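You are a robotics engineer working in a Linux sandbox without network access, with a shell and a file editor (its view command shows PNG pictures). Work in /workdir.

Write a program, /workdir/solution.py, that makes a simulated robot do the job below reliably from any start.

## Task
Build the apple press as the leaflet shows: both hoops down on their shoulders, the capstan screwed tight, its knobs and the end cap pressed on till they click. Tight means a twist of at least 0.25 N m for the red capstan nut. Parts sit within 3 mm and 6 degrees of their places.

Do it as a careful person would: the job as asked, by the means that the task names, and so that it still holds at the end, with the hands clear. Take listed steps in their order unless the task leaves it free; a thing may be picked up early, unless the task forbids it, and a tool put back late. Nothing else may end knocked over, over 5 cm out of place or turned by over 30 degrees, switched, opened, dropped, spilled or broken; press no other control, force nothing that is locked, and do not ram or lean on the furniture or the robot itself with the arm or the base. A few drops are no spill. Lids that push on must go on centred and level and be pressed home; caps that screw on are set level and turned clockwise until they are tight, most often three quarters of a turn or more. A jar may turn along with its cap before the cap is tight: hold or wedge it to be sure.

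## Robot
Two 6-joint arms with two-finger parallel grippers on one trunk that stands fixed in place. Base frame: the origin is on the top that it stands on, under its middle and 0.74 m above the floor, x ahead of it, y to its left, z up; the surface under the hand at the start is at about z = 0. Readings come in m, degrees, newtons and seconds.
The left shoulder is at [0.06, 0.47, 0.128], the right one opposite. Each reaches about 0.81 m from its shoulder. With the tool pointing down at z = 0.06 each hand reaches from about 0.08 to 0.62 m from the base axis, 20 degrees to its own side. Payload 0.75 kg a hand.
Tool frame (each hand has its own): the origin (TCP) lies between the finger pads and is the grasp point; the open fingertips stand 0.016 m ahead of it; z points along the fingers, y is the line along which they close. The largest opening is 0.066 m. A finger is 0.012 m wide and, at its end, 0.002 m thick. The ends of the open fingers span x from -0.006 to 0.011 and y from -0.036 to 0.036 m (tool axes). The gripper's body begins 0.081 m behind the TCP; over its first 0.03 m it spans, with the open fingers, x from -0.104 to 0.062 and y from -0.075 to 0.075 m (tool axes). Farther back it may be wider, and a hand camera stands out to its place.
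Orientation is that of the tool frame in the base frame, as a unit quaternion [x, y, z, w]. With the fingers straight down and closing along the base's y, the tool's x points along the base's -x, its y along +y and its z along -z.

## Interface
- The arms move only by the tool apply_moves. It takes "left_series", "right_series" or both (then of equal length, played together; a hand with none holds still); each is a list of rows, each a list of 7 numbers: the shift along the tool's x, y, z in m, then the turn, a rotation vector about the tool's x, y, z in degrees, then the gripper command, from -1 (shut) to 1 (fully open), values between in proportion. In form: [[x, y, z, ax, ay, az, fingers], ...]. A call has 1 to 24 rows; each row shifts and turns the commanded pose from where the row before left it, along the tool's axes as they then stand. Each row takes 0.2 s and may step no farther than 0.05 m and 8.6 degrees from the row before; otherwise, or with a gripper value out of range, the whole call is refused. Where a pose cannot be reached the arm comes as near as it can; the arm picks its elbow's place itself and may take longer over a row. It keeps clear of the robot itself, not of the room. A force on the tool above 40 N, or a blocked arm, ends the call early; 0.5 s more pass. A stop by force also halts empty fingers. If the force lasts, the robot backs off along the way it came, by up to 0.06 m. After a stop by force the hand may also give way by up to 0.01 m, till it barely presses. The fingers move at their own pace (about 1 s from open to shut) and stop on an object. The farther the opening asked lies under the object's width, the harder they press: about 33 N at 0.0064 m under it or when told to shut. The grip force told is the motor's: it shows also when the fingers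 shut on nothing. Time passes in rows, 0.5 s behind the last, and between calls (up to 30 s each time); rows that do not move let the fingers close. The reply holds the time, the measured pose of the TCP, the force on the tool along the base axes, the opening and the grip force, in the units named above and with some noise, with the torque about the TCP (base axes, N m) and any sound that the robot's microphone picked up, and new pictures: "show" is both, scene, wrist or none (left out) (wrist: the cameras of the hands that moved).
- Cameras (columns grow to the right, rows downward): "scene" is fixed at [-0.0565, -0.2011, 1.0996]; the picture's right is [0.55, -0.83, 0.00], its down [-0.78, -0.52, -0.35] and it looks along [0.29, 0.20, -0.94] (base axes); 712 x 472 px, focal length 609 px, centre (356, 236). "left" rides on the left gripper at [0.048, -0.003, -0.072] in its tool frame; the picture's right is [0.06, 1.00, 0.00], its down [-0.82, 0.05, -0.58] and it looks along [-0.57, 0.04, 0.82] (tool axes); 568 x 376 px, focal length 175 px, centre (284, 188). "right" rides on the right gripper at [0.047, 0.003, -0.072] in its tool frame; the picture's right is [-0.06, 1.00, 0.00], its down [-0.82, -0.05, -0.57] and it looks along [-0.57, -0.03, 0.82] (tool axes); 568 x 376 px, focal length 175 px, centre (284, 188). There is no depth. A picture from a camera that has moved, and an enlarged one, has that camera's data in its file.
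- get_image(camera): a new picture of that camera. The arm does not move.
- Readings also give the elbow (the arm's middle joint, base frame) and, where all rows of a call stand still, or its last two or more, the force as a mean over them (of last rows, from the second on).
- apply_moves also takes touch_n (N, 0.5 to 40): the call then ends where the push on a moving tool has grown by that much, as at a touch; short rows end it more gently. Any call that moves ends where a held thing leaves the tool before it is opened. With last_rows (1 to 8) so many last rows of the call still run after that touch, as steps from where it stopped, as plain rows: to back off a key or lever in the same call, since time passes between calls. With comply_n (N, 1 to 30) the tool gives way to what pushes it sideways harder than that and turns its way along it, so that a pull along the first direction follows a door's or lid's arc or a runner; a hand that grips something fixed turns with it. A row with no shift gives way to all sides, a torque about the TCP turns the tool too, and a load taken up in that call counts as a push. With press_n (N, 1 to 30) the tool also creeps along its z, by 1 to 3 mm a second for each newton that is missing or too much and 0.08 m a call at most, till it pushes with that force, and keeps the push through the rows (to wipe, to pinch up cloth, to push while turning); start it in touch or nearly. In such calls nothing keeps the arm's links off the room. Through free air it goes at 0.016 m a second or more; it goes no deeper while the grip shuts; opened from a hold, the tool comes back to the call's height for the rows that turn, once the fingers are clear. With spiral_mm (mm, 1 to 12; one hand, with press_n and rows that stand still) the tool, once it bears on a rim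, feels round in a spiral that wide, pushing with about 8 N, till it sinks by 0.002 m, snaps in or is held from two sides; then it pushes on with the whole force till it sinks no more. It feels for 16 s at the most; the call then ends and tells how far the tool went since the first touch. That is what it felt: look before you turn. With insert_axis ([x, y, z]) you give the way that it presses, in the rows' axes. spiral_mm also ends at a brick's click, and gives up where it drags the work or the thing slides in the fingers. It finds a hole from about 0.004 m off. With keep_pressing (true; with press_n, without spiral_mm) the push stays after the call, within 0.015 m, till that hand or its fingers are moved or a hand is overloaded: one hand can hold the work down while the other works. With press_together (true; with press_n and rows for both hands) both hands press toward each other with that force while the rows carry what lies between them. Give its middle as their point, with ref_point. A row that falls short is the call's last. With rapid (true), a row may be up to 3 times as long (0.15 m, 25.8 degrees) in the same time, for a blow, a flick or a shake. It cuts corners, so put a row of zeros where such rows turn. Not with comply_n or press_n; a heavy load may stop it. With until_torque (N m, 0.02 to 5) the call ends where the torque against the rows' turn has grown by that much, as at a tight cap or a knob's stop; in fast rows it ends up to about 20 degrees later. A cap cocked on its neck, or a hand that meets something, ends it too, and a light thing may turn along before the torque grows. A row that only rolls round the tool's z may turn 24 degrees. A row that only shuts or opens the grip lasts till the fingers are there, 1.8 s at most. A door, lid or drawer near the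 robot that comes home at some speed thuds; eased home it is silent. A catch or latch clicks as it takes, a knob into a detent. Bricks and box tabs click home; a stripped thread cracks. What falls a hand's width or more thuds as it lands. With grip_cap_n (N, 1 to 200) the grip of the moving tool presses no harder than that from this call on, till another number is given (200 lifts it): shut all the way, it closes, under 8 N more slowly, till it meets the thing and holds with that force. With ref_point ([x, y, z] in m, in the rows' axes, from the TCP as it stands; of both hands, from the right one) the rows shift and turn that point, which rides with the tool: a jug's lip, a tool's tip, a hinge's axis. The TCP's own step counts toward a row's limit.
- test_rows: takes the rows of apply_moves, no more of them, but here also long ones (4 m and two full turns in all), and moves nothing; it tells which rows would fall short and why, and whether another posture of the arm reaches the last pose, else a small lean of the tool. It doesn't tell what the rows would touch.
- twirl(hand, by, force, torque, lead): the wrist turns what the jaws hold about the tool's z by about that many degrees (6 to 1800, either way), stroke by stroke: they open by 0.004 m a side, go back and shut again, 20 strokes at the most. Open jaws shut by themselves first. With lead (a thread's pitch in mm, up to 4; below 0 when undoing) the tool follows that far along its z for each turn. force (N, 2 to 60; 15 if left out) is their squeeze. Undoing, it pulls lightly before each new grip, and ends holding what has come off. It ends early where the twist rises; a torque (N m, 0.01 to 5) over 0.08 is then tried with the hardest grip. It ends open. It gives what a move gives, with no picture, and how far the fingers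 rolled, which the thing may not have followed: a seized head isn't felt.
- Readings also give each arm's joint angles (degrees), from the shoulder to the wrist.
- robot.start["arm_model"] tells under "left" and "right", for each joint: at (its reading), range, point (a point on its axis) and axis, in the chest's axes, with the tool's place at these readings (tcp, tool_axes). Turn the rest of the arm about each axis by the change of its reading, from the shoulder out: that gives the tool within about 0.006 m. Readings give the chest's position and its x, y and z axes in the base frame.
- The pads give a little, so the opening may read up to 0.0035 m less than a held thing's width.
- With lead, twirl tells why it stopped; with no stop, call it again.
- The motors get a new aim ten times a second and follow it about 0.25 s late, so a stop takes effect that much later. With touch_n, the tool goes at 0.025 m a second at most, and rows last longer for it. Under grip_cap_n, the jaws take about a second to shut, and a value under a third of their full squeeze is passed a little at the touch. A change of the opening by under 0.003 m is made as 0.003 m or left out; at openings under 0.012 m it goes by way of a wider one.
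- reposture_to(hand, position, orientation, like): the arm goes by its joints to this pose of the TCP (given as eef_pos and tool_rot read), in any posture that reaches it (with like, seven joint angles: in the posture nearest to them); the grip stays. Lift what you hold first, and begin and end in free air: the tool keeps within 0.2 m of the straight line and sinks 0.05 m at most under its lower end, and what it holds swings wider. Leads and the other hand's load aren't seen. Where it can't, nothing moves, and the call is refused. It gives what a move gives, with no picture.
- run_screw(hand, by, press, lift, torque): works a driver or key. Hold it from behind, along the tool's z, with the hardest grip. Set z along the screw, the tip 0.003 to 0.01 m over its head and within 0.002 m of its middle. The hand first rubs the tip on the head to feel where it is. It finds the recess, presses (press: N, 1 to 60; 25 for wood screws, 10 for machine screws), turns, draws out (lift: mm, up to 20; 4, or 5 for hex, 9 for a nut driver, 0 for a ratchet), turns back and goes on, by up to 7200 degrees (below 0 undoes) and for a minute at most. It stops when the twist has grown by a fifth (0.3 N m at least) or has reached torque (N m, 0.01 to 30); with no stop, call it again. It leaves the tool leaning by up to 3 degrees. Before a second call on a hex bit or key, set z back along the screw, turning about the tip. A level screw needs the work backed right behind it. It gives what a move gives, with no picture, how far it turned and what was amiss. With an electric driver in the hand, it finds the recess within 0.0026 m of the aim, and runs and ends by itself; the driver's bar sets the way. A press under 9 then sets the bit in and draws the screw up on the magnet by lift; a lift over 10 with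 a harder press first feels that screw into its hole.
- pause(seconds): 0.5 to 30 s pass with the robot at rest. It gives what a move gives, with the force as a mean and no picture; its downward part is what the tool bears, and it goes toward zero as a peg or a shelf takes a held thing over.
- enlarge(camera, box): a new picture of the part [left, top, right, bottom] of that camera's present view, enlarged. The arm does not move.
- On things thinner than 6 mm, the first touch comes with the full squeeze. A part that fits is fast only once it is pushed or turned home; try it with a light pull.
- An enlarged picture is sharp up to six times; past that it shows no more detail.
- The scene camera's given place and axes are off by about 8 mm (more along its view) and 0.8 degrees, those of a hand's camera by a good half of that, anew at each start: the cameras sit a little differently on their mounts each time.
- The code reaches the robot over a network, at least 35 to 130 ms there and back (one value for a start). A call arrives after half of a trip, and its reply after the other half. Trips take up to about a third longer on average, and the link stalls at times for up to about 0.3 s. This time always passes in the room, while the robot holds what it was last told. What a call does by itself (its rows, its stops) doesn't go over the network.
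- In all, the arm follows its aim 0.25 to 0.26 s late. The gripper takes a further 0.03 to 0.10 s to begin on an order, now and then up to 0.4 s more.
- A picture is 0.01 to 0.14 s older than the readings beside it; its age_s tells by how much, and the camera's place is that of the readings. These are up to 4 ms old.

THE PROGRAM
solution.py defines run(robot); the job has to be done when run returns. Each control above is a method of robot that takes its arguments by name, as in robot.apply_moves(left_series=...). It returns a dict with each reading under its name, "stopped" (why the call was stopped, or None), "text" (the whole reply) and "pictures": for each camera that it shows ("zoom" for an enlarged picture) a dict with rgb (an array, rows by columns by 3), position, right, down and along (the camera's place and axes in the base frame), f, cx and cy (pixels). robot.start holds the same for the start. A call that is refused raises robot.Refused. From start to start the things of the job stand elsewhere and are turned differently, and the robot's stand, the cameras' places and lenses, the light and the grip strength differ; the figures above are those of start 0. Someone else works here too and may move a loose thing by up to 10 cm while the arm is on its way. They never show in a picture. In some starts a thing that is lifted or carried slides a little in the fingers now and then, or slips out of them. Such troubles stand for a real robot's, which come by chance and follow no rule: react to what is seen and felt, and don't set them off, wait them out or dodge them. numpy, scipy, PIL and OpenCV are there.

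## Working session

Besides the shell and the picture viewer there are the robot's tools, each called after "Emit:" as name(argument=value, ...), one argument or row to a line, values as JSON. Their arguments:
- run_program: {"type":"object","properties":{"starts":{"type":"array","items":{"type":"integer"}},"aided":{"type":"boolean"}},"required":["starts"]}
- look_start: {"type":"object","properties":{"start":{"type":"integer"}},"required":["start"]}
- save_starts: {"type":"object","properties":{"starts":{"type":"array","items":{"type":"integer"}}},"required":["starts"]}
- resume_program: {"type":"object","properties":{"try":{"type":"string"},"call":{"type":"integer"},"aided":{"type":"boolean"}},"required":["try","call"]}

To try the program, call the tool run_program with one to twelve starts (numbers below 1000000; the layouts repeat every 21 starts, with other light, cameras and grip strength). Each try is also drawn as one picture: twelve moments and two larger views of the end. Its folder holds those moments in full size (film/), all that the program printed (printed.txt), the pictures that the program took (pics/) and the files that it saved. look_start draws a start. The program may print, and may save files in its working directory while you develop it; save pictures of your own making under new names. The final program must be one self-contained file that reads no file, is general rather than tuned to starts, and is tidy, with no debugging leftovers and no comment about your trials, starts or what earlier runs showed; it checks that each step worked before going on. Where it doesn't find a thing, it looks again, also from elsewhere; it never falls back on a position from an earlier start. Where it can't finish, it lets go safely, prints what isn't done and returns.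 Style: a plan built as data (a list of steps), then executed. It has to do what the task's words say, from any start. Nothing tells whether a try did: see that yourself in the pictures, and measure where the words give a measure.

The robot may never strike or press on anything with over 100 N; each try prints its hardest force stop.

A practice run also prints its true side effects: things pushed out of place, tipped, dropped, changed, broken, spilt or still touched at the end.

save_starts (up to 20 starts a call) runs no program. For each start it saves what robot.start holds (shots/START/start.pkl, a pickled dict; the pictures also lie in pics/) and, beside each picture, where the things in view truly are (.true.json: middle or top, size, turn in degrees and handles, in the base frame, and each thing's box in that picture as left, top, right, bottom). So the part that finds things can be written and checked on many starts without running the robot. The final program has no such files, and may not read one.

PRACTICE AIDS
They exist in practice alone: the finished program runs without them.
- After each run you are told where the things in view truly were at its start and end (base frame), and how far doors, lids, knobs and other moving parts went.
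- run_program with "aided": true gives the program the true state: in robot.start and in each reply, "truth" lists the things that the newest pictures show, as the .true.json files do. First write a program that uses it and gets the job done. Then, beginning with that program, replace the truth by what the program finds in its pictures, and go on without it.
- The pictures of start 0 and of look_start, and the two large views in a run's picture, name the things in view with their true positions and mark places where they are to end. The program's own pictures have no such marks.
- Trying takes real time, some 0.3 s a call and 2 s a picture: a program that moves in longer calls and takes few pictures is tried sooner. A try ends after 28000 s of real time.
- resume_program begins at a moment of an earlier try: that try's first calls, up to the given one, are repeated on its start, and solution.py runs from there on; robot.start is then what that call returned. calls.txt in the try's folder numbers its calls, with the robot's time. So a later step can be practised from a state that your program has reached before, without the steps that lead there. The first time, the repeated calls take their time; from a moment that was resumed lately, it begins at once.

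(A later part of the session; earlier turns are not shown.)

```bash
cd /workdir && cat src/50_space.py src/80_plan.py
```

```text
# ---------------------------------------------------------------- room to move

PARTS_TOP, LEAFLET_TOP = 0.115, 0.255       # no loose part is higher than the one, nothing at all than the other


@functools.lru_cache(maxsize=None)
def hand_spheres(opening):
    """Spheres (x, y, z, radius) in the tool's frame that enclose the fingers, the gripper and its cameras."""
    half, spheres = opening / MM / 2, []
    for side in (1, -1):
        for back in (1, 4, 8, 13, 19, 26, 34, 43, 53, 64, 76, 88):
            radius = min(0.5 + 0.178 * back, 13)
            for x in np.linspace(-1.9 - 0.343 * back + radius, 8.4 + 0.195 * back - radius, 4 if back < 30 else 3):
                spheres.append((x, side * (half + 0.092 * back + radius), 14.7 - back, 1.12 * radius))
        spheres += [(22, side * (half + 16), -52, 16), (-86, side * 12, -108, 25)]
        spheres += [(x, side * y, -101, 22) for x in (-15, 15) for y in (12, 32, max(half + 22, 40))]
    spheres += [(48, 0, -85, 18), (35, 0, -105, 22), (-50, 0, -118, 26), (0, 0, -130, 36), (0, 0, -165, 38), (0, 0, -200, 42)]
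    return np.array(spheres) * MM


def arm_spheres(arm, joints, opening, load=None):
    """The middles (for each row of joints) and the radii of spheres round the forearm, the hand and its load."""
    spheres = hand_spheres(round(opening, 3))
    if load:
        points = carry(load.pose, load.kind.skin[::max(1, len(load.kind.skin) // 160)])
        spheres = np.vstack([spheres, np.c_[points, np.full(len(points), MM)]])
    tools = arm.tool(np.atleast_2d(joints))
    elbows, wrists, _ = arm.links(joints)
    middles = spheres[:, :3] @ tools[:, :3, :3].transpose(0, 2, 1) + tools[:, None, :3, 3]
    forearm = wrists[:, None] + np.linspace(0.12, 1, 7)[:, None] * (elbows - wrists)[:, None]
    return np.concatenate([middles, forearm], 1), np.r_[spheres[:, 3], np.full(7, 0.042)]


class Space:
    """What an arm has to keep clear of: the bench, these things and its own upper arm."""
    FAR = 0.04

    def __init__(self, things, more=(), floor=0.0):
        self.tree = cKDTree(np.vstack([*(carry(thing.pose, thing.kind.skin) for thing in things), *more]))
        self.floor = floor

    def room(self, arm, joints, opening, load=None):
        """For each row of joints, the least distance to an obstacle and the height of the lowest point."""
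        middles, radii = arm_spheres(arm, joints, opening, load)
        distances = middles[..., 2] - self.floor + 0.005 * (radii < 0.003)
        for group in (radii < 0.012, radii >= 0.012):
            nearest = self.tree.query(middles[:, group], distance_upper_bound=self.FAR + radii[group].max())[0]
            distances[:, group] = np.minimum(distances[:, group], nearest)
        upper = arm.links(joints)[0] - arm.shoulder
        offsets = middles[:, :-7] - arm.shoulder
        along = np.clip((offsets * upper[:, None]).sum(2) / (upper ** 2).sum(1, keepdims=True), 0, 1)
        own = np.linalg.norm(offsets - along[..., None] * upper[:, None], axis=2) - 0.045
        distances[:, :-7] = np.minimum(distances[:, :-7], own)
        return np.minimum((distances - radii).min(1), self.FAR), (middles[..., 2] - radii).min(1)

    def gaps(self, arm, joints, opening, load=None):
        """The least distance to an obstacle for each row of joints; under zero where they aren't allowed."""
        joints = np.atleast_2d(joints)
        allowed = arm.allows(joints)
        return np.where(allowed, self.room(arm, np.where(allowed[:, None], joints, USUAL), opening, load)[0], -1.0)

    def route(self, arm, goal, height):
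        """Rows of joints that take the arm to the goal; it draws up and in to get round things and over this height."""
        hops = np.radians([[0, -lift, fold, 0, 0, 0]
                           for lift, fold in ((0, 0), (5, 0), (10, 0), (16, 4), (24, 6), (36, 16), (48, 22))])
        if not arm.allows(goal, -3 * DEG):
            raise Trouble('a place is out of reach')
        best = None
        for first, last in sorted(itertools.product(range(len(hops)), repeat=2), key=sum):
            path = dense([arm.joints, *np.clip([arm.joints + hops[first], goal + hops[last]], LOWEST, HIGHEST), goal])
            gaps, heights = self.room(arm, path, max(arm.opening, arm.fingers), arm.load)
            places = arm.nominal(path)[:, :3, 3]
            gone = np.r_[0, np.cumsum(np.linalg.norm(np.diff(places, axis=0), axis=1))]

            def surplus(values, level, slope):
                ramps = np.minimum(values[0] + slope * gone, values[-1] + slope * (gone[-1] - gone))
                return (values - np.minimum(level, ramps)).min()

            spare = min(surplus(gaps, 0.024, 0.2) + 0.002, 0.2 * (surplus(heights, height, 0.6) + 0.008))
            if surplus(gaps, 0.009, 0.05) > -0.002 and (best is None or spare > best[0]):
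                best = spare, path, gaps
                if spare >= 0:
                    break
        if best is None:
            raise Trouble('there is no free way')
        return paced(arm, *best[1:])


def dense(corners):
    """Joint angles along straight lines between the corners, about a centimetre of the hand's way apart."""
    path = [corners[0]]
    for a, b in zip(corners, corners[1:]):
        path += list(np.linspace(a, b, int(np.ceil(np.abs(b - a) @ [45, 45, 45, 20, 20, 11])) + 1)[1:])
    return np.array(path + path[-1:] * (len(path) < 2))


def paced(arm, path, gaps):
    """Rows along a path: short where little room is left, and shorter still at the start and the end."""
    poses = arm.nominal(path)
    shifts = np.linalg.norm(np.diff(poses[:, :3, 3], axis=0), axis=1)
    turns = Rotation.from_matrix(poses[:-1, :3, :3].transpose(0, 2, 1) @ poses[1:, :3, :3]).magnitude()
    pace = np.clip(0.3 + minimum_filter1d(gaps, 5)[1:] / 0.03, 0.3, 1)
    rows = np.maximum(np.maximum(shifts / 0.036, turns / (7.5 * DEG)) / pace, np.abs(np.diff(path, axis=0)).max(1) / (12 * DEG))
    total = np.r_[0, np.cumsum(rows + 1e-9)]
    steps = np.minimum(1, 0.35 * (1 + np.minimum(np.arange(int(total[-1]) + 3), np.arange(int(total[-1]) + 3)[::-1])))
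    marks = np.cumsum(steps) * total[-1] / steps.sum()
    return np.stack([np.interp(marks, total, column) for column in path.T], 1)


# ---------------------------------------------------------------- the job

POCKETS = np.array([turn(k * 45 * DEG * Z) @ shift(BASKET * MM, 0, SOLE * MM) for k in range(8)])
PINS = [shift(0.0521 * side, 0, 0.0159) for side in (1, -1)]


def pocket(pan, pose):
    return Seat(pan, pose[None], (RIM - SOLE) * MM, 0.008, doors=((0, 0, 0), (0.035, 0, 0.005), (0, 0, 0.085)))


def hardest_pocket(cell, kind):
    """The empty pocket that would be hardest to get at once all the others are filled."""
    staves = [Thing(kind, cell.pan.pose @ pose) for pose in POCKETS]
    filled = [thing for thing in cell.built if thing.kind is kind]
    ways, costs = Ways([thing for thing in cell.things() if thing not in filled] + staves), {}
    waiting = [thing.middle for thing in cell.loose if thing.kind is kind] or [cell.pan.middle]
    far = {arm: np.mean(np.linalg.norm(waiting - arm.shoulder, axis=1) > 0.6) for arm in cell.arms}
    for k, stave in enumerate(staves):
        if all(np.linalg.norm(stave.middle - thing.middle) > 0.02 for thing in filled):
            costs[k] = np.inf
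            for arm, grasp in sorted(itertools.product(cell.arms, kind.grasps), key=lambda pair: pair[1].penalty):
                extra = grasp.penalty + RELAY * far[arm]
                way = ways.put(arm, pocket(cell.pan, POCKETS[k]), kind, grasp, costs[k] - extra, stave)
                costs[k] = min(costs[k], extra + way.cost)
    return pocket(cell.pan, POCKETS[max(costs, key=costs.get)])


def on_axis(height, drop=0, clear=10):
    """A seat round the spindle, in mm: how high it is, how far the part may slide to it, and the room to line it up."""
    def seat(cell, kind):
        staves = tuple(thing for thing in cell.built if thing.kind is STAVE and kind in (BLACK_HOOP, SILVER_HOOP))
        poses = np.array([flat(0, 0, yaw, height * MM) for yaw in np.arange(0, 360, 15) * DEG])
        return Seat(cell.pan, poses, (SPINDLE_TOP - height) * MM, drop * MM, clear * MM, yielding=staves)
    return seat


def free_pin(cell, kind):
    nut = next(thing for thing in cell.built if thing.kind is CAPSTAN)
    knobs = [thing.pose[:3, 3] for thing in cell.built if thing.kind is KNOB]
    pins = [pin for pin in PINS if all(np.linalg.norm((nut.pose @ pin)[:3, 3] - knob) > 0.03 for knob in knobs)]
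    return Seat(nut, np.concatenate([pin @ kind.twins for pin in pins]), 0.0161)


@dataclass
class Step:
    title: str
    kind: Kind
    seat: Callable          # picks the seat for the part
    put: Callable           # brings the held part into it
    finish: Callable        # gets the part home, and checks that it is


PLAN = [
    Step('drain plate', DRAIN, on_axis(SOLE, 90), Placing.insert, slide_home),
    *(Step(f'stave {number}', STAVE, hardest_pocket, Placing.insert, slide_home) for number in range(1, 9)),
    Step('black hoop', BLACK_HOOP, on_axis(58, 35, 18), Placing.drape, slide_home),
    Step('silver hoop', SILVER_HOOP, on_axis(100, 10.5, 18), Placing.drape, slide_home),
    Step('press plate', PRESS_PLATE, on_axis(44, 80), Placing.insert, slide_home),
    Step('lower block', BLOCK, on_axis(72, 60), Placing.insert, slide_home),
    Step('upper block', BLOCK, on_axis(100, 30), Placing.insert, slide_home),
    Step('washer', WASHER, on_axis(128, 30), Placing.insert, slide_home),
    Step('capstan', CAPSTAN, on_axis(147, 10), Placing.insert, screw_down),
    Step('first knob', KNOB, free_pin, Placing.insert, click_home),
    Step('second knob', KNOB, free_pin, Placing.insert, click_home),
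    Step('end cap', CAP, on_axis(160), Placing.insert, click_home),
]
FAULTS = (Trouble, ValueError, IndexError, cv2.error)       # a picture or a fit that makes no sense raises one of the last three


def clear_hands(cell):
    """Gets both hands out of whatever they are in, and empty to their places at the sides."""
    for arm in sorted(cell.arms, key=lambda arm: bool(arm.load)):
        if not arm.parked:
            arm.anchor()
            if not arm.load and arm.fingers == 0:
                arm.grip(arm.opening + RELEASE)
            for _ in range(4):
                if Space(cell.things()).room(arm, arm.joints[None], arm.opening, arm.load)[0][0] < 0.012:
                    draw_back(arm, Z if arm.load else None)
        if arm.load:
            put_aside(cell, arm)
        cell.park(arm)


def perform(cell, step):
    """Carries out a step; after a mishap it looks at everything afresh and goes on from what it finds."""
    part = None
    for arm in cell.arms:
        arm.failures = []
    for attempt in range(7):
        try:
            if attempt:
                clear_hands(cell)
                picture = cell.survey()
                if part and part not in cell.built and step.kind in cell.missing(0) and see(cell, part).rating > SURE:
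                    cell.built.append(part)
                cell.take_stock(picture)
            if part not in cell.built:
                seat = step.seat(cell, step.kind)
                placing = Placing(cell, fetch(cell, step.kind, seat), seat)
                part = Thing(step.kind, placing.place)
                step.put(placing)
                part.pose = placing.place
                cell.built.append(part)
                let_go(placing.arm)
            step.finish(cell, part)
            return
        except (*FAULTS, cell.robot.Refused) as fault:
            print(f'{step.title}: {fault}')
            for arm in cell.arms:
                arm.failures.append(arm.tool())
    raise Trouble(f'gave up at the {step.title}')


def run(robot):
    cell, steps = Cell(robot), list(PLAN)
    try:
        cell.begin()
        while steps:
            perform(cell, steps[0])
            steps.pop(0)
    except (*FAULTS, robot.Refused) as fault:
        print(fault)
    for _ in range(3):
        with contextlib.suppress(*FAULTS, robot.Refused):
            clear_hands(cell)
    print('Not done: ' + ', '.join(step.title for step in steps) + '.' if steps else 'The press is built.')
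```

```bash
cd /workdir && ls runs/063_start118 && cat runs/063_start118/printed.txt && sed -n '440,510p' runs/063_start118/calls.txt | cut -c1-260
```

```text
calls.txt
film
film.png
pics
printed.txt
solution.py
stave 4: the stave slipped out of the fingers
stave 7: there is no free way
stave 7: the fingers did not get round the stave
stave 7: the fingers did not get round the stave
stave 7: a place is out of reach
stave 7: a place is out of reach
stave 7: a place is out of reach
stave 7: a place is out of reach
gave up at the stave 7
Not done: stave 7, stave 8, black hoop, silver hoop, press plate, lower block, upper block, washer, capstan, first knob, second knob, end cap.
440 749.0 s reposture_to
441 752.4 s apply_moves
442 753.2 s reposture_to
443 758.8 s apply_moves
444 758.9 s enlarge
445 759.0 s enlarge
446 761.3 s apply_moves
447 762.1 s reposture_to
448 763.5 s apply_moves
449 764.4 s reposture_to
450 766.0 s apply_moves
451 766.8 s reposture_to
452 769.0 s apply_moves
453 769.8 s reposture_to
454 775.1 s apply_moves
455 775.2 s get_image
456 775.3 s enlarge
457 775.4 s enlarge
458 775.5 s enlarge
459 775.6 s enlarge
460 775.7 s enlarge
461 775.8 s enlarge
462 775.9 s enlarge
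463 776.0 s enlarge
464 776.1 s enlarge
465 776.2 s enlarge
466 776.3 s enlarge
467 776.4 s enlarge
468 776.5 s enlarge
469 776.6 s enlarge
470 776.8 s enlarge
471 776.9 s enlarge
472 782.8 s reposture_to
473 788.8 s apply_moves
474 790.3 s apply_moves
475 790.4 s enlarge
476 790.6 s enlarge
477 792.4 s apply_moves
478 793.8 s apply_moves
479 795.4 s apply_moves
480 796.2 s reposture_to
481 798.6 s apply_moves
482 801.1 s apply_moves
483 803.5 s apply_moves
484 805.3 s apply_moves
485 806.3 s apply_moves
486 807.3 s apply_moves
487 808.3 s apply_moves
488 809.3 s apply_moves
489 810.3 s apply_moves
490 811.3 s apply_moves
```

```bash
cd /workdir && cat src/60_cell.py
```

```text
# ---------------------------------------------------------------- knowing where things are

PAN_VIEWS = ((0, 0.22, 0.24, 0), (35, 0.2, 0.2, 70), (35, 0.09, 0.25, 140), (0, 0.06, 0.24, -30), (-40, 0.1, 0.25, -140),
             (-35, 0.2, 0.21, -70), (0, 0.3, 0.19, 30), (10, 0.12, 0.3, 0))     # bearing, distance, height, spin
ERROR_SPREADS = np.r_[[0.05] * 6, [0.005] * 3, [0.008] * 3, [0.004] * 3, [0.015] * 12]
NUDGE_SPREADS = np.array([0.0025] * 3 + [0.007] * 3)
SEAT_SPREADS = [0.0012, 0.0012, 0.003, 0.04, 0.04, 0.1]
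LYING_SPREADS = [0.004, 0.004, 0.003, 0.1, 0.1, 0.1]
UNCALIBRATED = 0.01     # how far off a camera's given place may be along its view
MARKS = (SILVER_HOOP, BLOCK, WASHER, CAPSTAN)
GRIP_SPREADS = np.array([0.002, 0.0006, 0.002, 0.02, 0.06, 0.02])


def facing(point, place, spin):
    """The tool's pose at a place from which the hand's camera sees the point just above the fingers."""
    way = unit(point - place)
    return shift(*place) @ turn(np.arctan2(way[1], way[0]) * Z) @ turn(np.arccos(way[2]) * Y) @ turn(spin * Z) @ turn(0.2 * Y)


def turned_to(picture, thing):
    """The camera's pose, turned so that the thing's silhouette covers most of its colour."""
    small = picture.shrunk(min(1, 600 / picture.size[0]))
    image, corner = stamp(small, thing.kind.mesh, inv(small.pose) @ thing.pose)
    slack = np.full(2, int(0.12 * small.f))
    values = window(tints(small)[thing.kind.tint] - np.float32(0.4), corner - slack, image.shape[::-1] + 2 * slack)
    place = cv2.minMaxLoc(cv2.matchTemplate(values, image.astype(np.float32), cv2.TM_CCORR))[3]
    was = small.project(thing.middle)
    return picture.pose @ turn_onto(*(unit(np.r_[pixel - small.centre, small.f]) for pixel in (was + place - slack, was)))


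def with_spout_placed(search, pan):
    """The pan looks alike every eighth of a turn but for its spout; gives it turned so that it covers most red."""
    def red(pose):
        return search.tints['red'][silhouette(search.small, PAN.mesh, search.back @ pose)].sum()

    return Thing(PAN, max((pan.pose @ turn(k * 45 * DEG * Z) for k in range(8)), key=red), pan.rating)


def whitened(covariance, error):
    return np.linalg.solve(np.linalg.cholesky(covariance), error)


class Cell:
    """The robot, and what it knows of the things on its bench."""

    def __init__(self, robot):
        self.robot = robot
        self.arms = [Arm(robot, 'left'), Arm(robot, 'right')]
        self.bench = Thing(STAND, np.eye(4))
        self.fixed, self.built, self.loose = [self.bench], [], []
        self.pan = None
        self.askew = np.eye(4)      # from the scene camera's given pose to its true one
        self.gain = gain_for(Picture(robot.start['pictures']['scene']))

    def things(self):
        return self.fixed + [self.pan] * bool(self.pan) + self.built + self.loose

    def missing(self, least=SURE):
        """The kinds of the parts whose places aren't known that surely, one entry for each part."""
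        known = [thing.kind for thing in self.built + self.loose if thing.rating > least]
        known += [arm.load.kind for arm in self.arms if arm.load]
        return [kind for kind in LOOSE for _ in range(kind.count - known.count(kind))]

    def displace(self, thing, move):
        for moved in [thing] + self.built * (thing is self.pan):
            moved.pose = move @ moved.pose

    # moving

    def travel(self, arm, pose):
        """Takes a tool round all that is in its way to a pose, the other arm being parked first; with None, it parks."""
        other = self.arms[self.arms[0] is arm]
        if pose is not None:
            self.park(other)
        arm.nudge, arm.sighted = np.eye(4), None
        arm.anchor()
        middles, radii = arm_spheres(other, other.joints, other.opening, other.load)
        shell = middles[0, :, None] + radii[:, None, None] * unit(np.array(list(itertools.product((-1, 0, 1), repeat=3))))
        space, goal = Space(self.things(), [shell.reshape(-1, 3)]), PARKED if pose is None else arm.joints_for(pose)
        stopped = arm.follow(space.route(arm, goal, PARTS_TOP if self.pan else LEAFLET_TOP))
        if stopped:
            raise Trouble(f'the {arm.side} arm was stopped on its way: {stopped}')

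    def park(self, arm):
        if not arm.parked:
            self.travel(arm, None)

    # pictures

    def overhead(self):
        """The scene camera's view, put together from enlarged pictures."""
        whole = self.robot.get_image(camera='scene')['pictures']['scene']['rgb']
        high, wide = whole.shape[0] // 4, whole.shape[1] // 4
        tiles, rows = [], []
        for top in range(0, 4 * high, high):
            rows.append([])
            for left in range(0, 4 * wide, wide):
                tiles.append(self.robot.enlarge(camera='scene', box=[left, top, left + wide, top + high])['pictures']['zoom'])
                ratios = (whole[top:top + high, left:left + wide] + 1.0) / (cv2.resize(tiles[-1]['rgb'], (wide, high)) + 1.0)
                rows[-1].append(np.minimum(tiles[-1]['rgb'] * np.median(ratios, axis=(0, 1)), 255).astype(np.uint8))
        picture = Picture(dict(tiles[0], rgb=np.vstack([np.hstack(row) for row in rows])), self.gain)
        picture.pose = picture.told @ self.askew
        return picture

    def shoot(self, arm, points=None, margin=8):
        """A picture of the hand's camera, enlarged to these points or else to the view ahead of the fingers."""
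        lens = arm.lens
        if points is None:
            middle, half = lens.size * [0.5, 0], lens.size * 0.36
        else:
            pixels = np.clip(lens.pixels(carry(inv(arm.camera()), points)), 0, lens.size)
            middle = (pixels.min(0) + pixels.max(0)) / 2
            half = lens.size / 2 * np.clip(((np.ptp(pixels, axis=0) + 2 * margin) / lens.size).max(), 1 / 6, 1)
        middle = np.clip(middle, half, lens.size - half)
        reply = self.robot.enlarge(camera=arm.side, box=np.r_[middle - half, middle + half].tolist())
        picture = Picture(reply['pictures']['zoom'], arm.gain)
        picture.pose, picture.doubt = arm.camera(), 0.003
        hand = inv(picture.pose) @ arm.tool()
        picture.covers = [(finger_mesh(arm.opening + 0.002 * bool(arm.load)), hand)]
        if arm.load:
            picture.covers.append((arm.load.kind.mesh, hand @ arm.load.pose))
        return picture

    def blockers(self, picture, middle, but=None):
        back = inv(picture.pose)
        return [(thing.kind.mesh, back @ thing.pose) for thing in self.things() if thing is not but
                and thing.kind is not STAND and np.linalg.norm(thing.middle - middle) < 0.12 + thing.kind.mesh.radius]

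    def sight(self, arm, picture, thing, slack=0.006, but=None):
        """Corrects the arm's pose and the thing's place by a picture of the hand's camera; gives the match's score.

        The upper parts of the press count as marks of the pan, of which they hide much.
        """
        tool, middle = arm.tool(), thing.middle
        marks = [thing] + [part for part in self.built if thing is self.pan and part is not but and part.kind in MARKS]
        targets = [(picture, mark.kind.mesh, picture.covers + self.blockers(picture, middle, mark)) for mark in marks]

        def moves(x):
            return tool @ twist(x[:6]) @ inv(tool), about(middle, flat(*x[6:]))

        def poses_of(x):
            nudge, move = moves(x)
            return [inv(nudge @ picture.pose) @ move @ mark.pose for mark in marks]

        score, best = 0.0, None
        since = 1 if arm.sighted is None else min(1, 0.2 + np.abs(arm.joints - arm.sighted).max() / (25 * DEG))
        for wide in (slack, 0.012, 0.025):
            if score < CLEAR:
                prior = [*since * NUDGE_SPREADS, wide / 2, wide / 2, 5 * wide if thing.kind.turns < 24 else 1e-4]
                found = fit(targets, poses_of, prior, narrowing(max(picture.span(wide, marks[-1].points), 6)))
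                if max(found.score, found.scores[0]) > max(score + 0.04, DOUBTFUL):
                    score, best = max(found.score, found.scores[0]), found
        if best:
            nudge, move = moves(best.x)
            arm.nudge, arm.sighted, picture.pose = nudge @ arm.nudge, arm.joints, nudge @ picture.pose
            self.displace(thing, move)
        return score

    def reconsider(self, picture, thing):
        """Tries a part that seems to lie with any side up and either end first, flat or propped; tells if it rests otherwise.

        A way to lie that shows more of the picture's edges beats one that only has the right outline.
        """
        middle, back, options = thing.middle, inv(picture.pose), []
        targets = [(picture, thing.kind.mesh, picture.covers + self.blockers(picture, middle, thing))]
        for rest, flip in itertools.product(thing.kind.rests, (0, np.pi)):
            yaw = flip + np.arctan2(*thing.pose[1::-1, 2]) - np.arctan2(*rest[1::-1, 2])
            guess = flat(*middle[:2], yaw, middle[2] - carry(rest, thing.kind.mesh.middle)[2]) @ rest
            found = fit(targets, lambda x: [back @ about(middle, twist(x)) @ guess], LYING_SPREADS,
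                        narrowing(picture.span(0.012, thing.points)))
            evidence = (found.score - 0.2 - 0.3 * np.linalg.norm(found.x[3:5])) * found.counts[0]
            options.append((evidence, found.score, about(middle, twist(found.x)) @ guess))
        _, score, pose = max(options, key=lambda option: option[0])
        otherwise = score > SURE and np.abs(pose - thing.pose)[:3, [0, 2] if thing.kind is STAVE else 2].max() > 0.14
        if otherwise:
            thing.pose = pose if pose[2, 2] < 0.9 else flat(*pose[:2, 3], yaw_of(pose), thing.points[:, 2].min())
        return otherwise

    def examine(self, arm, thing, guesses=()):
        """A built part as the hand's camera shows it: close to its pose or, if that fits clearly better, to a guess."""
        guesses = [np.eye(4), *guesses]
        points = [carry(thing.pose @ guess, thing.kind.mesh.points) for guess in guesses]
        picture = self.shoot(arm, np.vstack([self.pan.points, *points]), 4)
        self.sight(arm, picture, self.pan, 0.004, thing)
        back, reaches = inv(picture.pose), narrowing(picture.span(0.006, thing.points))
        blockers, seen = picture.covers + self.blockers(picture, thing.middle, thing), []
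        for guess in guesses:
            found = fit([(picture, thing.kind.mesh, blockers)], lambda x: [back @ thing.pose @ guess @ twist(x)],
                        SEAT_SPREADS, reaches)
            seen.append(Thing(thing.kind, thing.pose @ guess @ twist(found.x), found.score))
            seen[-1].rating *= min(1, tinted(picture, seen[-1], blockers) / 0.05)
        return max(seen, key=lambda option: option.rating + 0.06 * (option is seen[0]))

    def gauge(self, arm, picture, slacks=(1.0, 3.0)):
        """Measures how the part lies in the hand; a wider slack counts only if it fits clearly better. Gives the score."""
        load, (fingers, hand) = arm.load, picture.covers[0]
        middle = carry(arm.tool() @ load.pose, load.kind.mesh.middle)
        scale, found = picture.f / np.linalg.norm(middle - picture.pose[:3, 3]), None
        for slack in slacks:
            wider = fit([(picture, load.kind.mesh, [(fingers, hand)] + self.blockers(picture, middle))],
                        lambda x: [hand @ about(PAD, twist(x)) @ load.pose], slack * GRIP_SPREADS,
                        np.geomspace(max(slack * 0.005 * scale, 3), 3, 3))
            if found is None or wider.score > found.score + 0.09:
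                found = wider
        if found.score > DOUBTFUL:
            load.pose = about(PAD, twist(found.x)) @ load.pose
            picture.covers[1] = load.kind.mesh, hand @ load.pose
        return found.score

    # the start

    def find_fixed(self, picture):
        search = Search(picture, self.things())
        for kind, least in ((LEAFLET, 0.17), (PAN, CLEAR), (RACK, DOUBTFUL)):
            if not any(thing.kind is kind for thing in self.things()):
                for thing in search.find([kind], least)[:1]:
                    if kind is PAN:
                        self.pan = with_spout_placed(search, thing)
                    else:
                        self.fixed.append(thing)

    def find_fingers(self, arm):
        """Where the camera sits on the hand, as the fingertips show it."""
        starts = [np.r_[place, 0, 0, 0] for place in itertools.product((0, -0.006, 0.006), repeat=3)]
        for margin, least in ((12, 0.72), (25, 0.65), (45, 0.55)):
            targets = []
            for opening in (0.03, WIDEST):
                arm.grip(opening)
                arm.send([arm.aim] * 2)
                tips = carry(arm.tool(), [[0, 0.04, 0.018], [0, -0.04, 0.018], [-0.01, 0, -0.01]])
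                targets.append((self.shoot(arm, tips, margin), finger_mesh(arm.opening, False), []))
            found = max((fit(targets, lambda x: [inv(twist(x) @ arm.mount)] * 2, ERROR_SPREADS[6:12], (60, 30, 12, 5), start)
                         for start in starts), key=lambda option: np.dot(option.scores, option.counts))
            if found.score > least:
                arm.errors[6:12] = found.x
                return found
        raise Trouble(f'the {arm.side} fingers do not show in their camera')

    def view_pan(self, arm):
        """Looks at the pan from many postures; gives the joints, the pan's pose to the camera and its covariance."""
        views, middle = [], self.pan.pose[:3, 3]
        toward, space = unit((middle - arm.shoulder) * [1, 1, 0]), Space(self.things(), floor=PARTS_TOP)
        for bearing, distance, height, spin in PAN_VIEWS:
            place = middle - distance * carry(turn(arm.sign * bearing * DEG * Z), toward) + height * Z
            pose = facing(middle + 0.04 * Z, place, arm.sign * spin * DEG)
            joints = arm.joints_for(pose)
            if arm.allows(joints, 3 * DEG) and space.gaps(arm, joints, WIDEST)[0] > 0.025:
                self.travel(arm, pose)
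                picture = self.shoot(arm, self.pan.points, 22)
                seen = inv(turned_to(picture, self.pan)) @ self.pan.pose
                found = fit([(picture, PAN.mesh, picture.covers)], lambda x: [seen @ twist(x)],
                            [0.01] * 3 + [0.05] * 3, (24, 12, 6, 3))
                if found.score > SURE:
                    covariance = found.covariance + np.diag([0.2 * MM] * 3 + [0.08 * DEG] * 3) ** 2
                    views.append((arm.joints, seen @ twist(found.x), covariance))
        return views

    def calibrate(self):
        """Finds the arms' errors and the pan's place together; tells whether the views agree."""
        mounts = [self.find_fingers(arm) for arm in self.arms]
        views = [self.view_pan(arm) for arm in self.arms]
        self.park(self.arms[1])

        def residuals(x):
            back, parts = inv(self.pan.pose @ flat(*x[-3:])), []
            for arm, errors, mount, seen in zip(self.arms, x[:-3].reshape(2, -1), mounts, views):
                cameras = arm.camera(np.array([view[0] for view in seen]), errors)
                parts += [whitened(covariance, six_of(back @ camera @ pose))
                          for camera, (_, pose, covariance) in zip(cameras, seen)]
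                parts += [whitened(mount.covariance, errors[6:12] - mount.x), errors / ERROR_SPREADS]
            return np.concatenate([*parts, x[-3:] / [0.02, 0.02, 0.1]])

        if min(map(len, views)) < 4:
            return False
        x, y, *_, yaw = np.median([six_of(inv(self.pan.pose) @ arm.camera(joints) @ pose)
                                   for arm, seen in zip(self.arms, views) for joints, pose, _ in seen], axis=0)
        self.pan.pose = self.pan.pose @ flat(x, y, yaw)
        guess = np.r_[self.arms[0].errors, self.arms[1].errors, 0, 0, 0]
        result = least_squares(residuals, guess, loss='soft_l1', x_scale=0.01, max_nfev=40)
        found = result.x[:-3].reshape(2, -1)
        if np.percentile(np.abs(result.fun), 90) > 4 or np.abs(found / ERROR_SPREADS).max() > 6:
            return False
        self.pan.pose = self.pan.pose @ flat(*result.x[-3:])
        for arm, errors in zip(self.arms, found):
            arm.errors = errors
        return True

    def bench_views(self):
        """Pictures of the bench from above and from each hand in turn, held higher than all that may stand there."""
        for point in np.array([[0.3, 0, 0], [0.45, 0, 0], [0.15, 0, 0]]):
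            for arm in self.arms:
                self.park(arm)
            yield self.overhead()
            for arm in self.arms:
                self.travel(arm, facing(point, point - 0.22 * unit((point - arm.shoulder) * [1, 1, 0]) + 0.3 * Z, 0))
                yield self.shoot(arm)

    def begin(self):
        """Finds the pan, calibrates arms and cameras on it, and then finds the parts."""
        for picture in self.bench_views():
            picture.doubt = UNCALIBRATED
            self.find_fixed(picture)
            if self.pan and self.calibrate():
                break
            self.pan = None
        else:
            raise Trouble('the pan was not found')
        picture = self.overhead()
        start = turned_to(picture, self.pan)
        found = fit([(picture, PAN.mesh, [])], lambda x: [inv(about(self.pan.middle, twist(x)) @ start) @ self.pan.pose],
                    [0.008] * 3 + [0.014] * 3, (16, 8, 4))
        if found.score > DOUBTFUL:
            picture.pose = about(self.pan.middle, twist(found.x)) @ start
        self.askew, self.fixed = inv(picture.told) @ picture.pose, self.fixed[:1]
        self.find_fixed(picture)
        self.review(picture)
        self.take_stock(picture)

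    def follow_pan(self, picture):
        """Takes over the pan's place from the scene camera's picture, if it has been moved."""
        was, middle = self.pan.pose, self.pan.middle
        pixel = picture.pixels(carry(inv(turned_to(picture, self.pan)), middle))
        self.displace(self.pan, shift(*picture.on_plane(pixel, middle[2]) - middle))
        middle = self.pan.middle
        found = fit([(picture, PAN.mesh, self.blockers(picture, middle, self.pan))],
                    lambda x: [inv(picture.pose) @ about(middle, flat(*x)) @ self.pan.pose], [0.005, 0.005, 0.2], (40, 16, 8, 4))
        self.displace(self.pan, about(middle, flat(*found.x)))
        if found.score < DOUBTFUL or np.abs(self.pan.points - carry(was, PAN.mesh.points)).max() < 0.004:
            self.displace(self.pan, was @ inv(self.pan.pose))

    # the loose parts

    def review(self, picture, reach=np.inf, enough=SURE):
        """Brings the loose things within reach of the camera up to date with a picture, and adds those that were missing."""
        def distance(thing):
            return np.linalg.norm(thing.middle - picture.pose[:3, 3])

        search, close = Search(picture, [thing for thing in self.things() if thing not in self.loose]), reach < np.inf
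        for thing in sorted(self.loose, key=distance):
            share = search.shows(thing)
            if distance(thing) < reach and share > 0.5:
                seen = search.confirm(thing)
                if seen.rating > DOUBTFUL:
                    thing.pose, thing.rating = seen.pose, max(seen.rating, thing.rating) + 0.08 * close
                elif share > 0.8 and (close or search.shows(thing, 'bench') > 0.5):
                    self.loose.remove(thing)
                    continue
                elif share > 0.8:
                    thing.rating = min(thing.rating, SURE)
            search.accept(thing)
        self.loose += search.find(self.missing(enough))
        for kind in LOOSE:
            rivals = sorted((thing for thing in self.loose if thing.kind is kind), key=lambda thing: -thing.rating)
            used = [thing.kind for thing in self.built + [arm.load for arm in self.arms if arm.load]].count(kind)
            for thing in rivals[kind.count - used:]:
                self.loose.remove(thing)

    def look_at(self, point):
        """Turns the camera of the nearer free hand that can do it to a place; gives its arm, if there is one."""
        space = Space(self.things(), floor=PARTS_TOP)
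        for arm in sorted(self.arms, key=lambda arm: np.linalg.norm(arm.shoulder - point)):
            toward = unit((point - arm.shoulder) * [1, 1, 0])
            for back, height in ((0.02, 0.19), (0.08, 0.19), (0.15, 0.2), (0.05, 0.25), (-0.05, 0.22), (0.22, 0.22)):
                pose = facing(point, point - back * toward + height * Z, 0) @ turn(0.15 * Y)
                if not arm.load and strain(arm, pose) < np.inf and space.gaps(arm, arm.joints_for(pose), WIDEST)[0] > 0.025:
                    arm.fingers = WIDEST
                    self.travel(arm, pose)
                    return arm
        return None

    def inspect(self, point, enough=SURE):
        arm = self.look_at(point)
        if arm:
            self.review(self.shoot(arm), 0.4, enough)

    def survey(self):
        """Finds the pan and the loose parts anew from above; gives the picture."""
        for arm in self.arms:
            self.park(arm)
        picture = self.overhead()
        self.follow_pan(picture)
        self.review(picture)
        return picture

    def take_stock(self, picture, sought=None):
        """Lets the hands look for the parts that were hidden or unclear in this picture from above.

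        What was taken for a part of the sought kind may be a shadow: it ends the search only if a hand sees it for certain.
        """
        for thing in self.loose:
            if thing.kind is sought:
                thing.rating = DOUBTFUL
        spots = np.array([(x, y, 0) for x in np.arange(0.04, 0.6, 0.17) for y in np.arange(-0.42, 0.45, 0.21)])
        for thing in [thing for thing in self.loose if thing.rating <= SURE]:
            if thing in self.loose and thing.rating <= SURE:
                self.inspect(thing.middle * [1, 1, 0])
        racks = [thing.pose[:3, 3] for thing in self.fixed if thing.kind is RACK and STAVE in self.missing(0)]
        bench = cv2.blur(cv2.dilate(tints(picture.shrunk(0.1))['bench'].astype(np.float32), disc(4)), (25, 25))
        pixels = picture.project(spots)
        clear = picture.sample(bench, 0.1 * pixels[None])[0] * picture.inside(pixels, 100)
        for point in racks + list(spots[np.argsort(clear - 0.3 * (spots[:, 1] > 0) + 0.3 * spots[:, 0])]):
            if sought in self.missing(CERTAIN):
                self.inspect(point, CERTAIN)
            elif self.missing(0):
                self.inspect(point)
```

```bash
cd /workdir && cat src/40_find.py; sed -n 1,186p src/25_parts.py | sed -n '95,186p'
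```

```text
# ---------------------------------------------------------------- finding things in a picture

BENCH = np.array([[-0.09, -0.55], [0.74, 0.57]])
RACK_TOPS = rack_mesh(lit=True)
DOUBTFUL, SURE, CLEAR, CERTAIN = 0.36, 0.48, 0.58, 0.7     # ratings of a match


def over_bench(picture):
    ground = picture.on_plane(np.dstack(np.meshgrid(*map(np.arange, picture.size))))[..., :2]
    return ((ground > BENCH[0]) & (ground < BENCH[1])).all(-1)


def gain_for(picture):
    """How much a dark camera's pictures have to be brightened for the bench to look as usual."""
    return max(1.0, 150 / np.percentile(picture.smooth[over_bench(picture), 1] + 1, 70))


def tints(picture):
    """Which pixels have the colour of the bench and of each sort of part; the bench gives the white balance."""
    logs = np.log(picture.smooth + 4)
    warm, blue, light = logs[..., 0] - logs[..., 1], logs[..., 2] - logs[..., 1], logs[..., 1]
    bench = over_bench(picture) & (np.hypot(warm + 0.06, blue + 0.14) < 0.17) & (warm + blue < -0.06) & (light > 4.1)
    usual = [np.median(v[bench]) for v in (warm, blue, light)] if bench.mean() > 0.02 else (-0.05, -0.14, 5.1)
    warm, blue, light = warm - usual[0], blue - usual[1], light - usual[2]
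    strength, hue = np.hypot(warm, blue), np.arctan2(blue, warm) / DEG
    red = (warm > 0.35) & ((hue > -10) | (warm > 0.9))
    glare = picture.smooth[..., 0] > 243
    return {'bench': (strength < 0.07) & (light > -0.3) & ~glare, 'red': red,
            'wood': (strength > 0.11) & (hue > -58) & (hue < -10) & ~red | glare & (blue < -0.03) & (blue > -0.35),
            'brass': (strength > 0.25) & (hue < -56) & (hue > -110) | glare & (blue < 0.04),
            'black': (light < -0.6) & (strength < 0.3),
            'pale': (warm + blue > 0.08) & (strength < 0.3) & (hue > -10) & (light > -0.6) | glare & (blue > 0)}


def tinted(picture, thing, blockers):
    """What share of a thing's bare surface has its tint in the picture."""
    pose, kind = inv(picture.pose) @ thing.pose, thing.kind
    spots = carry(pose, kind.skin[::max(1, len(kind.skin) // 900)])
    spots = spots[picture.inside(picture.pixels(spots)) & (spots[:, 2] > 0.005)]
    depths = depths_behind(spots / spots[:, 2:], fronts(picture, [(kind.mesh, pose), *blockers])[0]).min(1)
    columns, rows = np.round(picture.pixels(spots[depths > spots[:, 2] - 0.7 * MM])).astype(int).T
    return tints(picture)[kind.tint][rows, columns].sum() / (len(rows) + 1)


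def stamp(picture, mesh, pose):
    """A mesh's silhouette and the pixel of its upper left corner."""
    points, front, _ = facets(picture, mesh, pose)
    pixels = np.clip(picture.pixels(points), -picture.size, 2 * picture.size)
    corner = np.floor(pixels.min(0)).astype(int)
    image = np.zeros((np.ceil(pixels.max(0)).astype(int) - corner + 1)[::-1], np.uint8)
    for triangle in ((pixels - corner) * 16).astype(np.int32)[mesh.faces[front]]:
        cv2.fillConvexPoly(image, triangle, 1, shift=4)
    return image, corner


def window(image, corner, size):
    """A cut from an image, with zeros where it reaches over the edge."""
    return cv2.warpAffine(image, np.c_[np.eye(2), -np.asarray(corner)], tuple(map(int, size)), flags=cv2.INTER_NEAREST)


def silhouette(picture, mesh, pose):
    image, corner = stamp(picture, mesh, pose)
    return window(image, -corner, picture.size) > 0


def disc(radius):
    return cv2.getStructuringElement(cv2.MORPH_ELLIPSE, (2 * int(radius) + 1,) * 2)


class Search:
    """Explains a picture's coloured patches, the largest first, by things that rest on the bench or the rack."""

    def __init__(self, picture, known):
        distance = np.linalg.norm(picture.on_plane(picture.size / 2) - picture.pose[:3, 3])
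        self.picture = picture.shrunk(min(1, 1800 * distance / picture.f))
        self.small = picture.shrunk(min(1, 800 * distance / picture.f))
        self.fine = self.small.f / distance * MM        # pixels to a millimetre
        self.back = inv(picture.pose)
        self.tints = tints(self.small)
        robot = cv2.morphologyEx(self.tints['black'].astype(np.uint8), cv2.MORPH_OPEN, disc(18 * self.fine))
        self.open = over_bench(self.small) & (cv2.dilate(robot, disc(3 * self.fine)) == 0)
        self.known = []
        for mesh, pose in picture.covers:
            self.strike(mesh, pose, 2)
        for thing in known:
            self.accept(thing, 4)

    def strike(self, mesh, pose, margin):
        if carry(pose, mesh.middle)[2] > 0.02:
            self.open &= cv2.dilate(silhouette(self.small, mesh, pose).astype(np.uint8), disc(margin * self.fine + 0.5)) == 0

    def accept(self, thing, margin=2):
        self.known.append(thing)
        before = self.open.copy()
        self.strike(thing.kind.mesh, self.back @ thing.pose, margin)
        if thing.kind is RACK:
            self.reopen(before & silhouette(self.small, RACK_TOPS, self.back @ thing.pose))

    def reopen(self, tops):
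        """Lets the rack's bright tops count as bench, so that a darker stave shows against them."""
        tops = cv2.erode(tops.astype(np.uint8), disc(1.5 * self.fine)) > 0
        if tops.sum() > 20:
            light = self.small.smooth[..., 1]
            bright = tops & (light > 0.68 * np.percentile(light[tops], 70))
            self.tints = {name: mask | bright if name == 'bench' else mask & ~bright for name, mask in self.tints.items()}
            self.open |= tops

    def values(self, kind):
        """What each pixel says for a thing of this kind that would cover it."""
        own = self.tints[kind.tint] | self.tints[kind.trim or kind.tint]
        other = 0.0 if kind in (LEAFLET, SILVER_HOOP) else 0.25
        return (self.open * np.where(own, 1, np.where(self.tints['bench'], -1, -other))).astype(np.float32)

    def supported(self, kind, pose):
        """The pose, raised onto the rack if it lies over that."""
        middle = carry(pose, kind.mesh.middle)
        for rack in (thing for thing in self.known if thing.kind is RACK):
            if (np.abs(carry(inv(rack.pose), middle)[:2]) < [0.058, 0.105]).all():
                lying = kind.mesh.radius > 0.03 and (kind is not STAVE or pose[2, 2] < 0.5)
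                return shift(z=(21.7 if lying else 8) * MM - carry(pose, kind.mesh.points)[:, 2].min()) @ pose
        return pose

    def slide(self, kind, pose, values, slack):
        """Shifts a pose along the bench to where its silhouette gains most."""
        image, corner = stamp(self.small, kind.mesh, self.back @ pose)
        size = np.array(image.shape[::-1])
        slack = np.ceil(slack * size).astype(int)
        gains = cv2.matchTemplate(window(values, corner - slack, size + 2 * slack), image.astype(np.float32), cv2.TM_CCORR)
        _, gain, _, place = cv2.minMaxLoc(gains)
        middle = carry(pose, kind.mesh.middle)
        return gain, shift(*(self.small.on_plane(self.small.project(middle) + place - slack, middle[2]) - middle)) @ pose

    def proposals(self, kind, seed):
        """The poses near a pixel that fit the colours best, a few for each way that the kind can rest."""
        values, found = self.values(kind), []
        for rest in kind.rests:
            upright, middle = rest[2, 2] > 0.9, carry(rest, kind.mesh.middle)
            spot = self.small.on_plane(seed, middle[2])
            yaws = np.arange(0, 360 / kind.turns if upright else 360, 15 if kind.mesh.radius > 0.055 else 30) * DEG
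            tried = [self.slide(kind, flat(*spot[:2], yaw) @ shift(*-middle[:2]) @ rest, values, 0.55)
                     for yaw in yaws if kind is not LEAFLET or np.cos(yaw) > 0.9]
            found += sorted(tried, key=lambda pair: -pair[0])[:6 if upright else 3]
        return [self.slide(kind, self.supported(kind, pose), values, 0.1) for _, pose in found]

    def judge(self, kind, pose):
        """Fits the edges; gives how well edges and colours agree, how many pixels speak for it, and the pose."""
        middle = carry(pose, kind.mesh.middle)
        near = [(thing.kind.mesh, self.back @ thing.pose) for thing in self.known if np.linalg.norm(thing.middle - middle) < 0.16]

        ray, doubt = unit(middle - self.picture.pose[:3, 3]), self.picture.doubt

        def seen(x):
            return self.back @ about(middle, twist(np.r_[x[3] * ray, x[4:], 0]) @ flat(*x[:3])) @ pose

        reach = self.picture.span(0.003 + 0.06 * kind.mesh.radius, carry(pose, kind.mesh.points))
        found = fit([(self.picture, kind.mesh, self.picture.covers + near)], lambda x: [seen(x)],
                    [0.006, 0.006, 0.3, doubt, 5 * doubt, 5 * doubt], narrowing(max(reach, 6), 4))
        image, corner = stamp(self.small, kind.mesh, seen(found.x))
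        values = window(self.values(kind), corner, image.shape[::-1])[image > 0]
        share = values.sum() / (np.count_nonzero(values) + 0.25 * np.sum(values == 0) + 1)
        return found.score * np.clip(share + 0.3, 0, 1), values.sum(), about(middle, flat(*found.x[:3])) @ pose

    def clashes(self, kind, pose):
        points = carry(pose, kind.skin[::4])
        return any(np.mean(cKDTree(carry(other.pose, other.kind.skin)).query(points, distance_upper_bound=0.003)[0] < 1) > 0.25
                   for other in self.known if other.kind is not RACK and np.linalg.norm(other.middle - points[0]) < 0.15)

    def shadow(self, kind, pose, rating):
        """Whether what looks like the end cap may be a shadow or a bit of the robot, which are just as dark and plain."""
        middle = carry(self.back @ pose, kind.mesh.middle)
        robot = depths_behind(middle[None] / middle[2], fronts(self.picture, [(STAND.mesh, self.back)])[0]).min()
        return kind is CAP and (rating < CLEAR or robot < middle[2] or not self.picture.inside(self.picture.pixels(middle), 5))

    def shows(self, thing, tint=None):
        """What share of a thing lies in the part of the picture that isn't explained yet (and has this tint)."""
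        if carry(self.back, thing.middle)[2] < 0.05 or not self.small.inside(self.small.project(thing.middle)):
            return 0.0
        image, corner = stamp(self.small, thing.kind.mesh, self.back @ thing.pose)
        return window((self.open & self.tints.get(tint, True)).astype(np.uint8), corner, image.shape[::-1])[image > 0].mean()

    def confirm(self, thing):
        """The thing as the picture shows it close to where it was."""
        near = self.slide(thing.kind, thing.pose, self.values(thing.kind), 0.008 / thing.kind.mesh.radius)[1]
        rating, _, pose = max((self.judge(thing.kind, pose) for pose in (thing.pose, near)), key=lambda option: option[0])
        return Thing(thing.kind, pose, rating)

    def find(self, wanted, least=DOUBTFUL):
        """The things in view that aren't known yet; wanted lists their kinds, one entry for each."""
        found, wanted = [], list(wanted)
        for tint in dict.fromkeys(kind.tint for kind in wanted):
            fresh = np.ones_like(self.open)
            for _ in range(60):
                kinds = dict.fromkeys(kind for kind in wanted if kind.tint == tint)
                patches = (self.tints[tint] & self.open & fresh).astype(np.float32)
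                density = cv2.GaussianBlur(patches, (0, 0), 4 * self.fine) * patches
                _, peak, _, seed = cv2.minMaxLoc(density + 0.1 * cv2.blur(density, (int(60 * self.fine),) * 2) * patches)
                if peak < 0.15 or not kinds:
                    break
                options = [(gain, kind, pose) for kind in kinds for gain, pose in self.proposals(kind, seed)]
                rated = []
                for gain, kind, pose in sorted(options, key=lambda option: -option[0]):
                    if gain > 0.7 * max((option[1] for option in rated if option[0] > SURE), default=0):
                        rating, gain, pose = self.judge(kind, pose)
                        if rating > least and not self.clashes(kind, pose) and not self.shadow(kind, pose, rating):
                            rated.append((rating, gain, pose, kind))
                radius = 12 * self.fine + cv2.distanceTransform(patches.astype(np.uint8), cv2.DIST_L2, 3)[seed[::-1]]
                if rated:
                    rating, _, pose, kind = max(rated, key=lambda option: option[0] * max(option[1], 0) ** 0.5)
                    found.append(Thing(kind, pose, rating))
                    self.accept(found[-1])
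                    radius = 6 * self.fine
                    if rating > least + SURE - DOUBTFUL:
                        wanted.remove(kind)
                fresh &= cv2.circle(np.zeros(fresh.shape, np.uint8), seed, int(radius), 1, -1) == 0
        return sorted(found, key=lambda thing: -thing.rating)

def grasps(point, width, spins=(0,), leans=LEANS, penalty=0.0, blind=0.0):
    """Grasps at a point (mm). At spin 0 the fingers close along y; the tool leans about that line.

    Upright grasps are best, and those are worst at which the fingers hide the part from the hand's camera.
    Those at which the part hides the spindle cost blind more.
    """
    return [Grasp(shift(*np.multiply(point, MM)) @ turn(spin * DEG * Z) @ turn((np.pi - lean) * Y) @ shift(*-PAD), width * MM,
                  penalty + 0.7 * lean ** 2 + 1.2 * np.exp(-(lean / DEG / 20 + 1.5) ** 2) + blind * (lean < 15 * DEG))
            for spin in spins for lean in leans]


def endwise(point, width, leans=(0,)):
    """Grasps at which the fingers close along the z of a part that lies on its side; the leans are in degrees."""
    return [Grasp(shift(*np.multiply(point, MM)) @ turn(side * 90 * DEG * X) @ turn(lean * DEG * Y) @ shift(*-PAD),
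                  width * MM, 2.0)
            for side in (1, -1) for lean in leans]


def resting(mesh, tip):
    """The mesh's pose on a top after it has tipped about x and y by these angles, with its middle over the origin."""
    pose = turn(tip[1] * DEG * Y) @ turn(tip[0] * DEG * X)
    middle = carry(pose, mesh.middle)
    return shift(-middle[0], -middle[1], -carry(pose, mesh.points)[:, 2].min()) @ pose


@dataclass(eq=False)
class Kind:
    name: str
    mesh: Mesh
    tint: str
    count: int = 1
    turns: int = 24         # how many turns about its axis leave it the same; 24 stands for round
    trim: str = ''          # the tint of its smaller pieces
    grasps: list = field(default_factory=list)
    tips: tuple = ()        # the turns by which it can lie on its side
    low_grasps: list = field(default_factory=list)      # more grasps for it then

    def __post_init__(self):
        self.rests = [np.eye(4)] + [resting(self.mesh, tip) for tip in self.tips]
        self.height = self.mesh.points[:, 2].max()
        self.skin = self.mesh.skin(2.5 * MM if self.mesh.radius < 0.2 else 8 * MM)
        self.twins = np.array([turn(2 * np.pi * k / self.turns * Z) for k in range(self.turns)])


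STAND = Kind('stand', stand_mesh(), 'black', turns=1)
STAND.skin = guard_mesh().skin(8 * MM)
PAN = Kind('pan', pan_mesh(), 'red', turns=1)
LEAFLET = Kind('leaflet', Mesh(box('paper', (0, 298), (-210, 210), (0, 1), turn(-59 * DEG * Y))), 'pale', turns=1)
RACK = Kind('rack', rack_mesh(), 'wood', turns=2)
DRAIN = Kind('drain plate', Mesh(lathe('steel', [(7.4, 0), (40.8, 0), (40.8, 3), (12.8, 3), (12.8, 18), (7.4, 18)], True)),
             'pale', grasps=grasps((0, 0, 12.5), 25.6, blind=0.8))
STAVE = Kind('stave', stave_mesh(), 'wood', 8, 1, tips=((90, 0), (-90, 0), (0, -90), (0, 95.5)),
             grasps=grasps((5.5, 0, 83), 11, (90, -90)) + grasps((4.5, 0, 83), 32.1, (0, 180), penalty=1.5),
             low_grasps=grasps((7.5, 0, 60), 15, (90, -90), ACROSS) + grasps((9, 0, 60), 32.1, (0, 180), ACROSS)
             + grasps((5, 0, 60), 32.1, (0, 180), ACROSS))
BLACK_HOOP = Kind('black hoop', Mesh(tube('black', 62, 65, 0, 18, 48)), 'black', grasps=grasps((0, 63.5, 13), 3, (0, 180)))
SILVER_HOOP = Kind('silver hoop', Mesh(tube('steel', 58, 60.7, 0, 13, 48)), 'pale', grasps=grasps((0, 59.3, 8.5), 2.7, (0, 180)))
PRESS_PLATE = Kind('press plate', Mesh(tube('ply', 7, 40.4, 0, 16), tube('red', 7, 17.8, 16, 28)), 'wood',
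                   trim='red', grasps=grasps((0, 0, 24), 35.6, blind=0.8))
BLOCK = Kind('block', Mesh(tube('beech', 6.9, 24, 0, 28)), 'wood', 2, tips=((0, 90),),
             grasps=grasps((0, 0, 20), 48), low_grasps=grasps((0, 0, 15), 48, leans=ACROSS) + endwise((0, 0, 14), 28))
WASHER = Kind('washer', Mesh(tube('brass', 7.2, 16.6, 0, 9)), 'brass', grasps=grasps((0, 0, 6.5), 33.2))
CAPSTAN = Kind('capstan', capstan_mesh(), 'red', turns=2, trim='pale', tips=((90, 0), (90, 7), (90, -7), (137, 0)),
               grasps=grasps((0, 0, 13), 31), low_grasps=endwise((32, 0, 11.5), 8.7, (-30, -15, 0, 15, 165, 180, 195, 210))
               + grasps((0, 0, -1.2), 31, (90, -90), ACROSS[np.abs(ACROSS) > 85 * DEG], penalty=1.0))
KNOB = Kind('knob', Mesh(lathe('walnut', [(4, 14), (4, 0), (10.3, 0), (10.3, 16.8), (11.76, 26.2), (8.8, 32.6), (3.6, 33.9)],
                               sides=24)), 'wood', 2, tips=((0, 86.8),),
            grasps=grasps((0, 0, 12), 20.6), low_grasps=grasps((0, 0, 12), 20.6, leans=ACROSS) + endwise((0, 0, 17), 33.9))
CAP = Kind('end cap', Mesh(lathe('black', [(10.5, 0), (10.5, 12.6), (10.1, 13.8), (9, 14.8), (7.4, 15.5), (5.5, 15.8)])), 'black',
           tips=((0, 90),), grasps=grasps((0, 0, 8.5), 21),
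           low_grasps=grasps((0, 0, 7), 21, leans=ACROSS) + endwise((0, 0, 7.9), 15.8))
LOOSE = [PRESS_PLATE, CAPSTAN, BLACK_HOOP, SILVER_HOOP, DRAIN, BLOCK, WASHER, STAVE, KNOB, CAP]


@dataclass(eq=False)
class Thing:
    kind: Kind
    pose: np.ndarray
    rating: float = 1.0     # how well it matched the last picture that showed it

    @property
    def middle(self):
        return carry(self.pose, self.kind.mesh.middle)

    @property
    def points(self):
        return carry(self.pose, self.kind.mesh.points)

    @property
    def upright(self):
        return self.pose[2, 2] > 0.9
```

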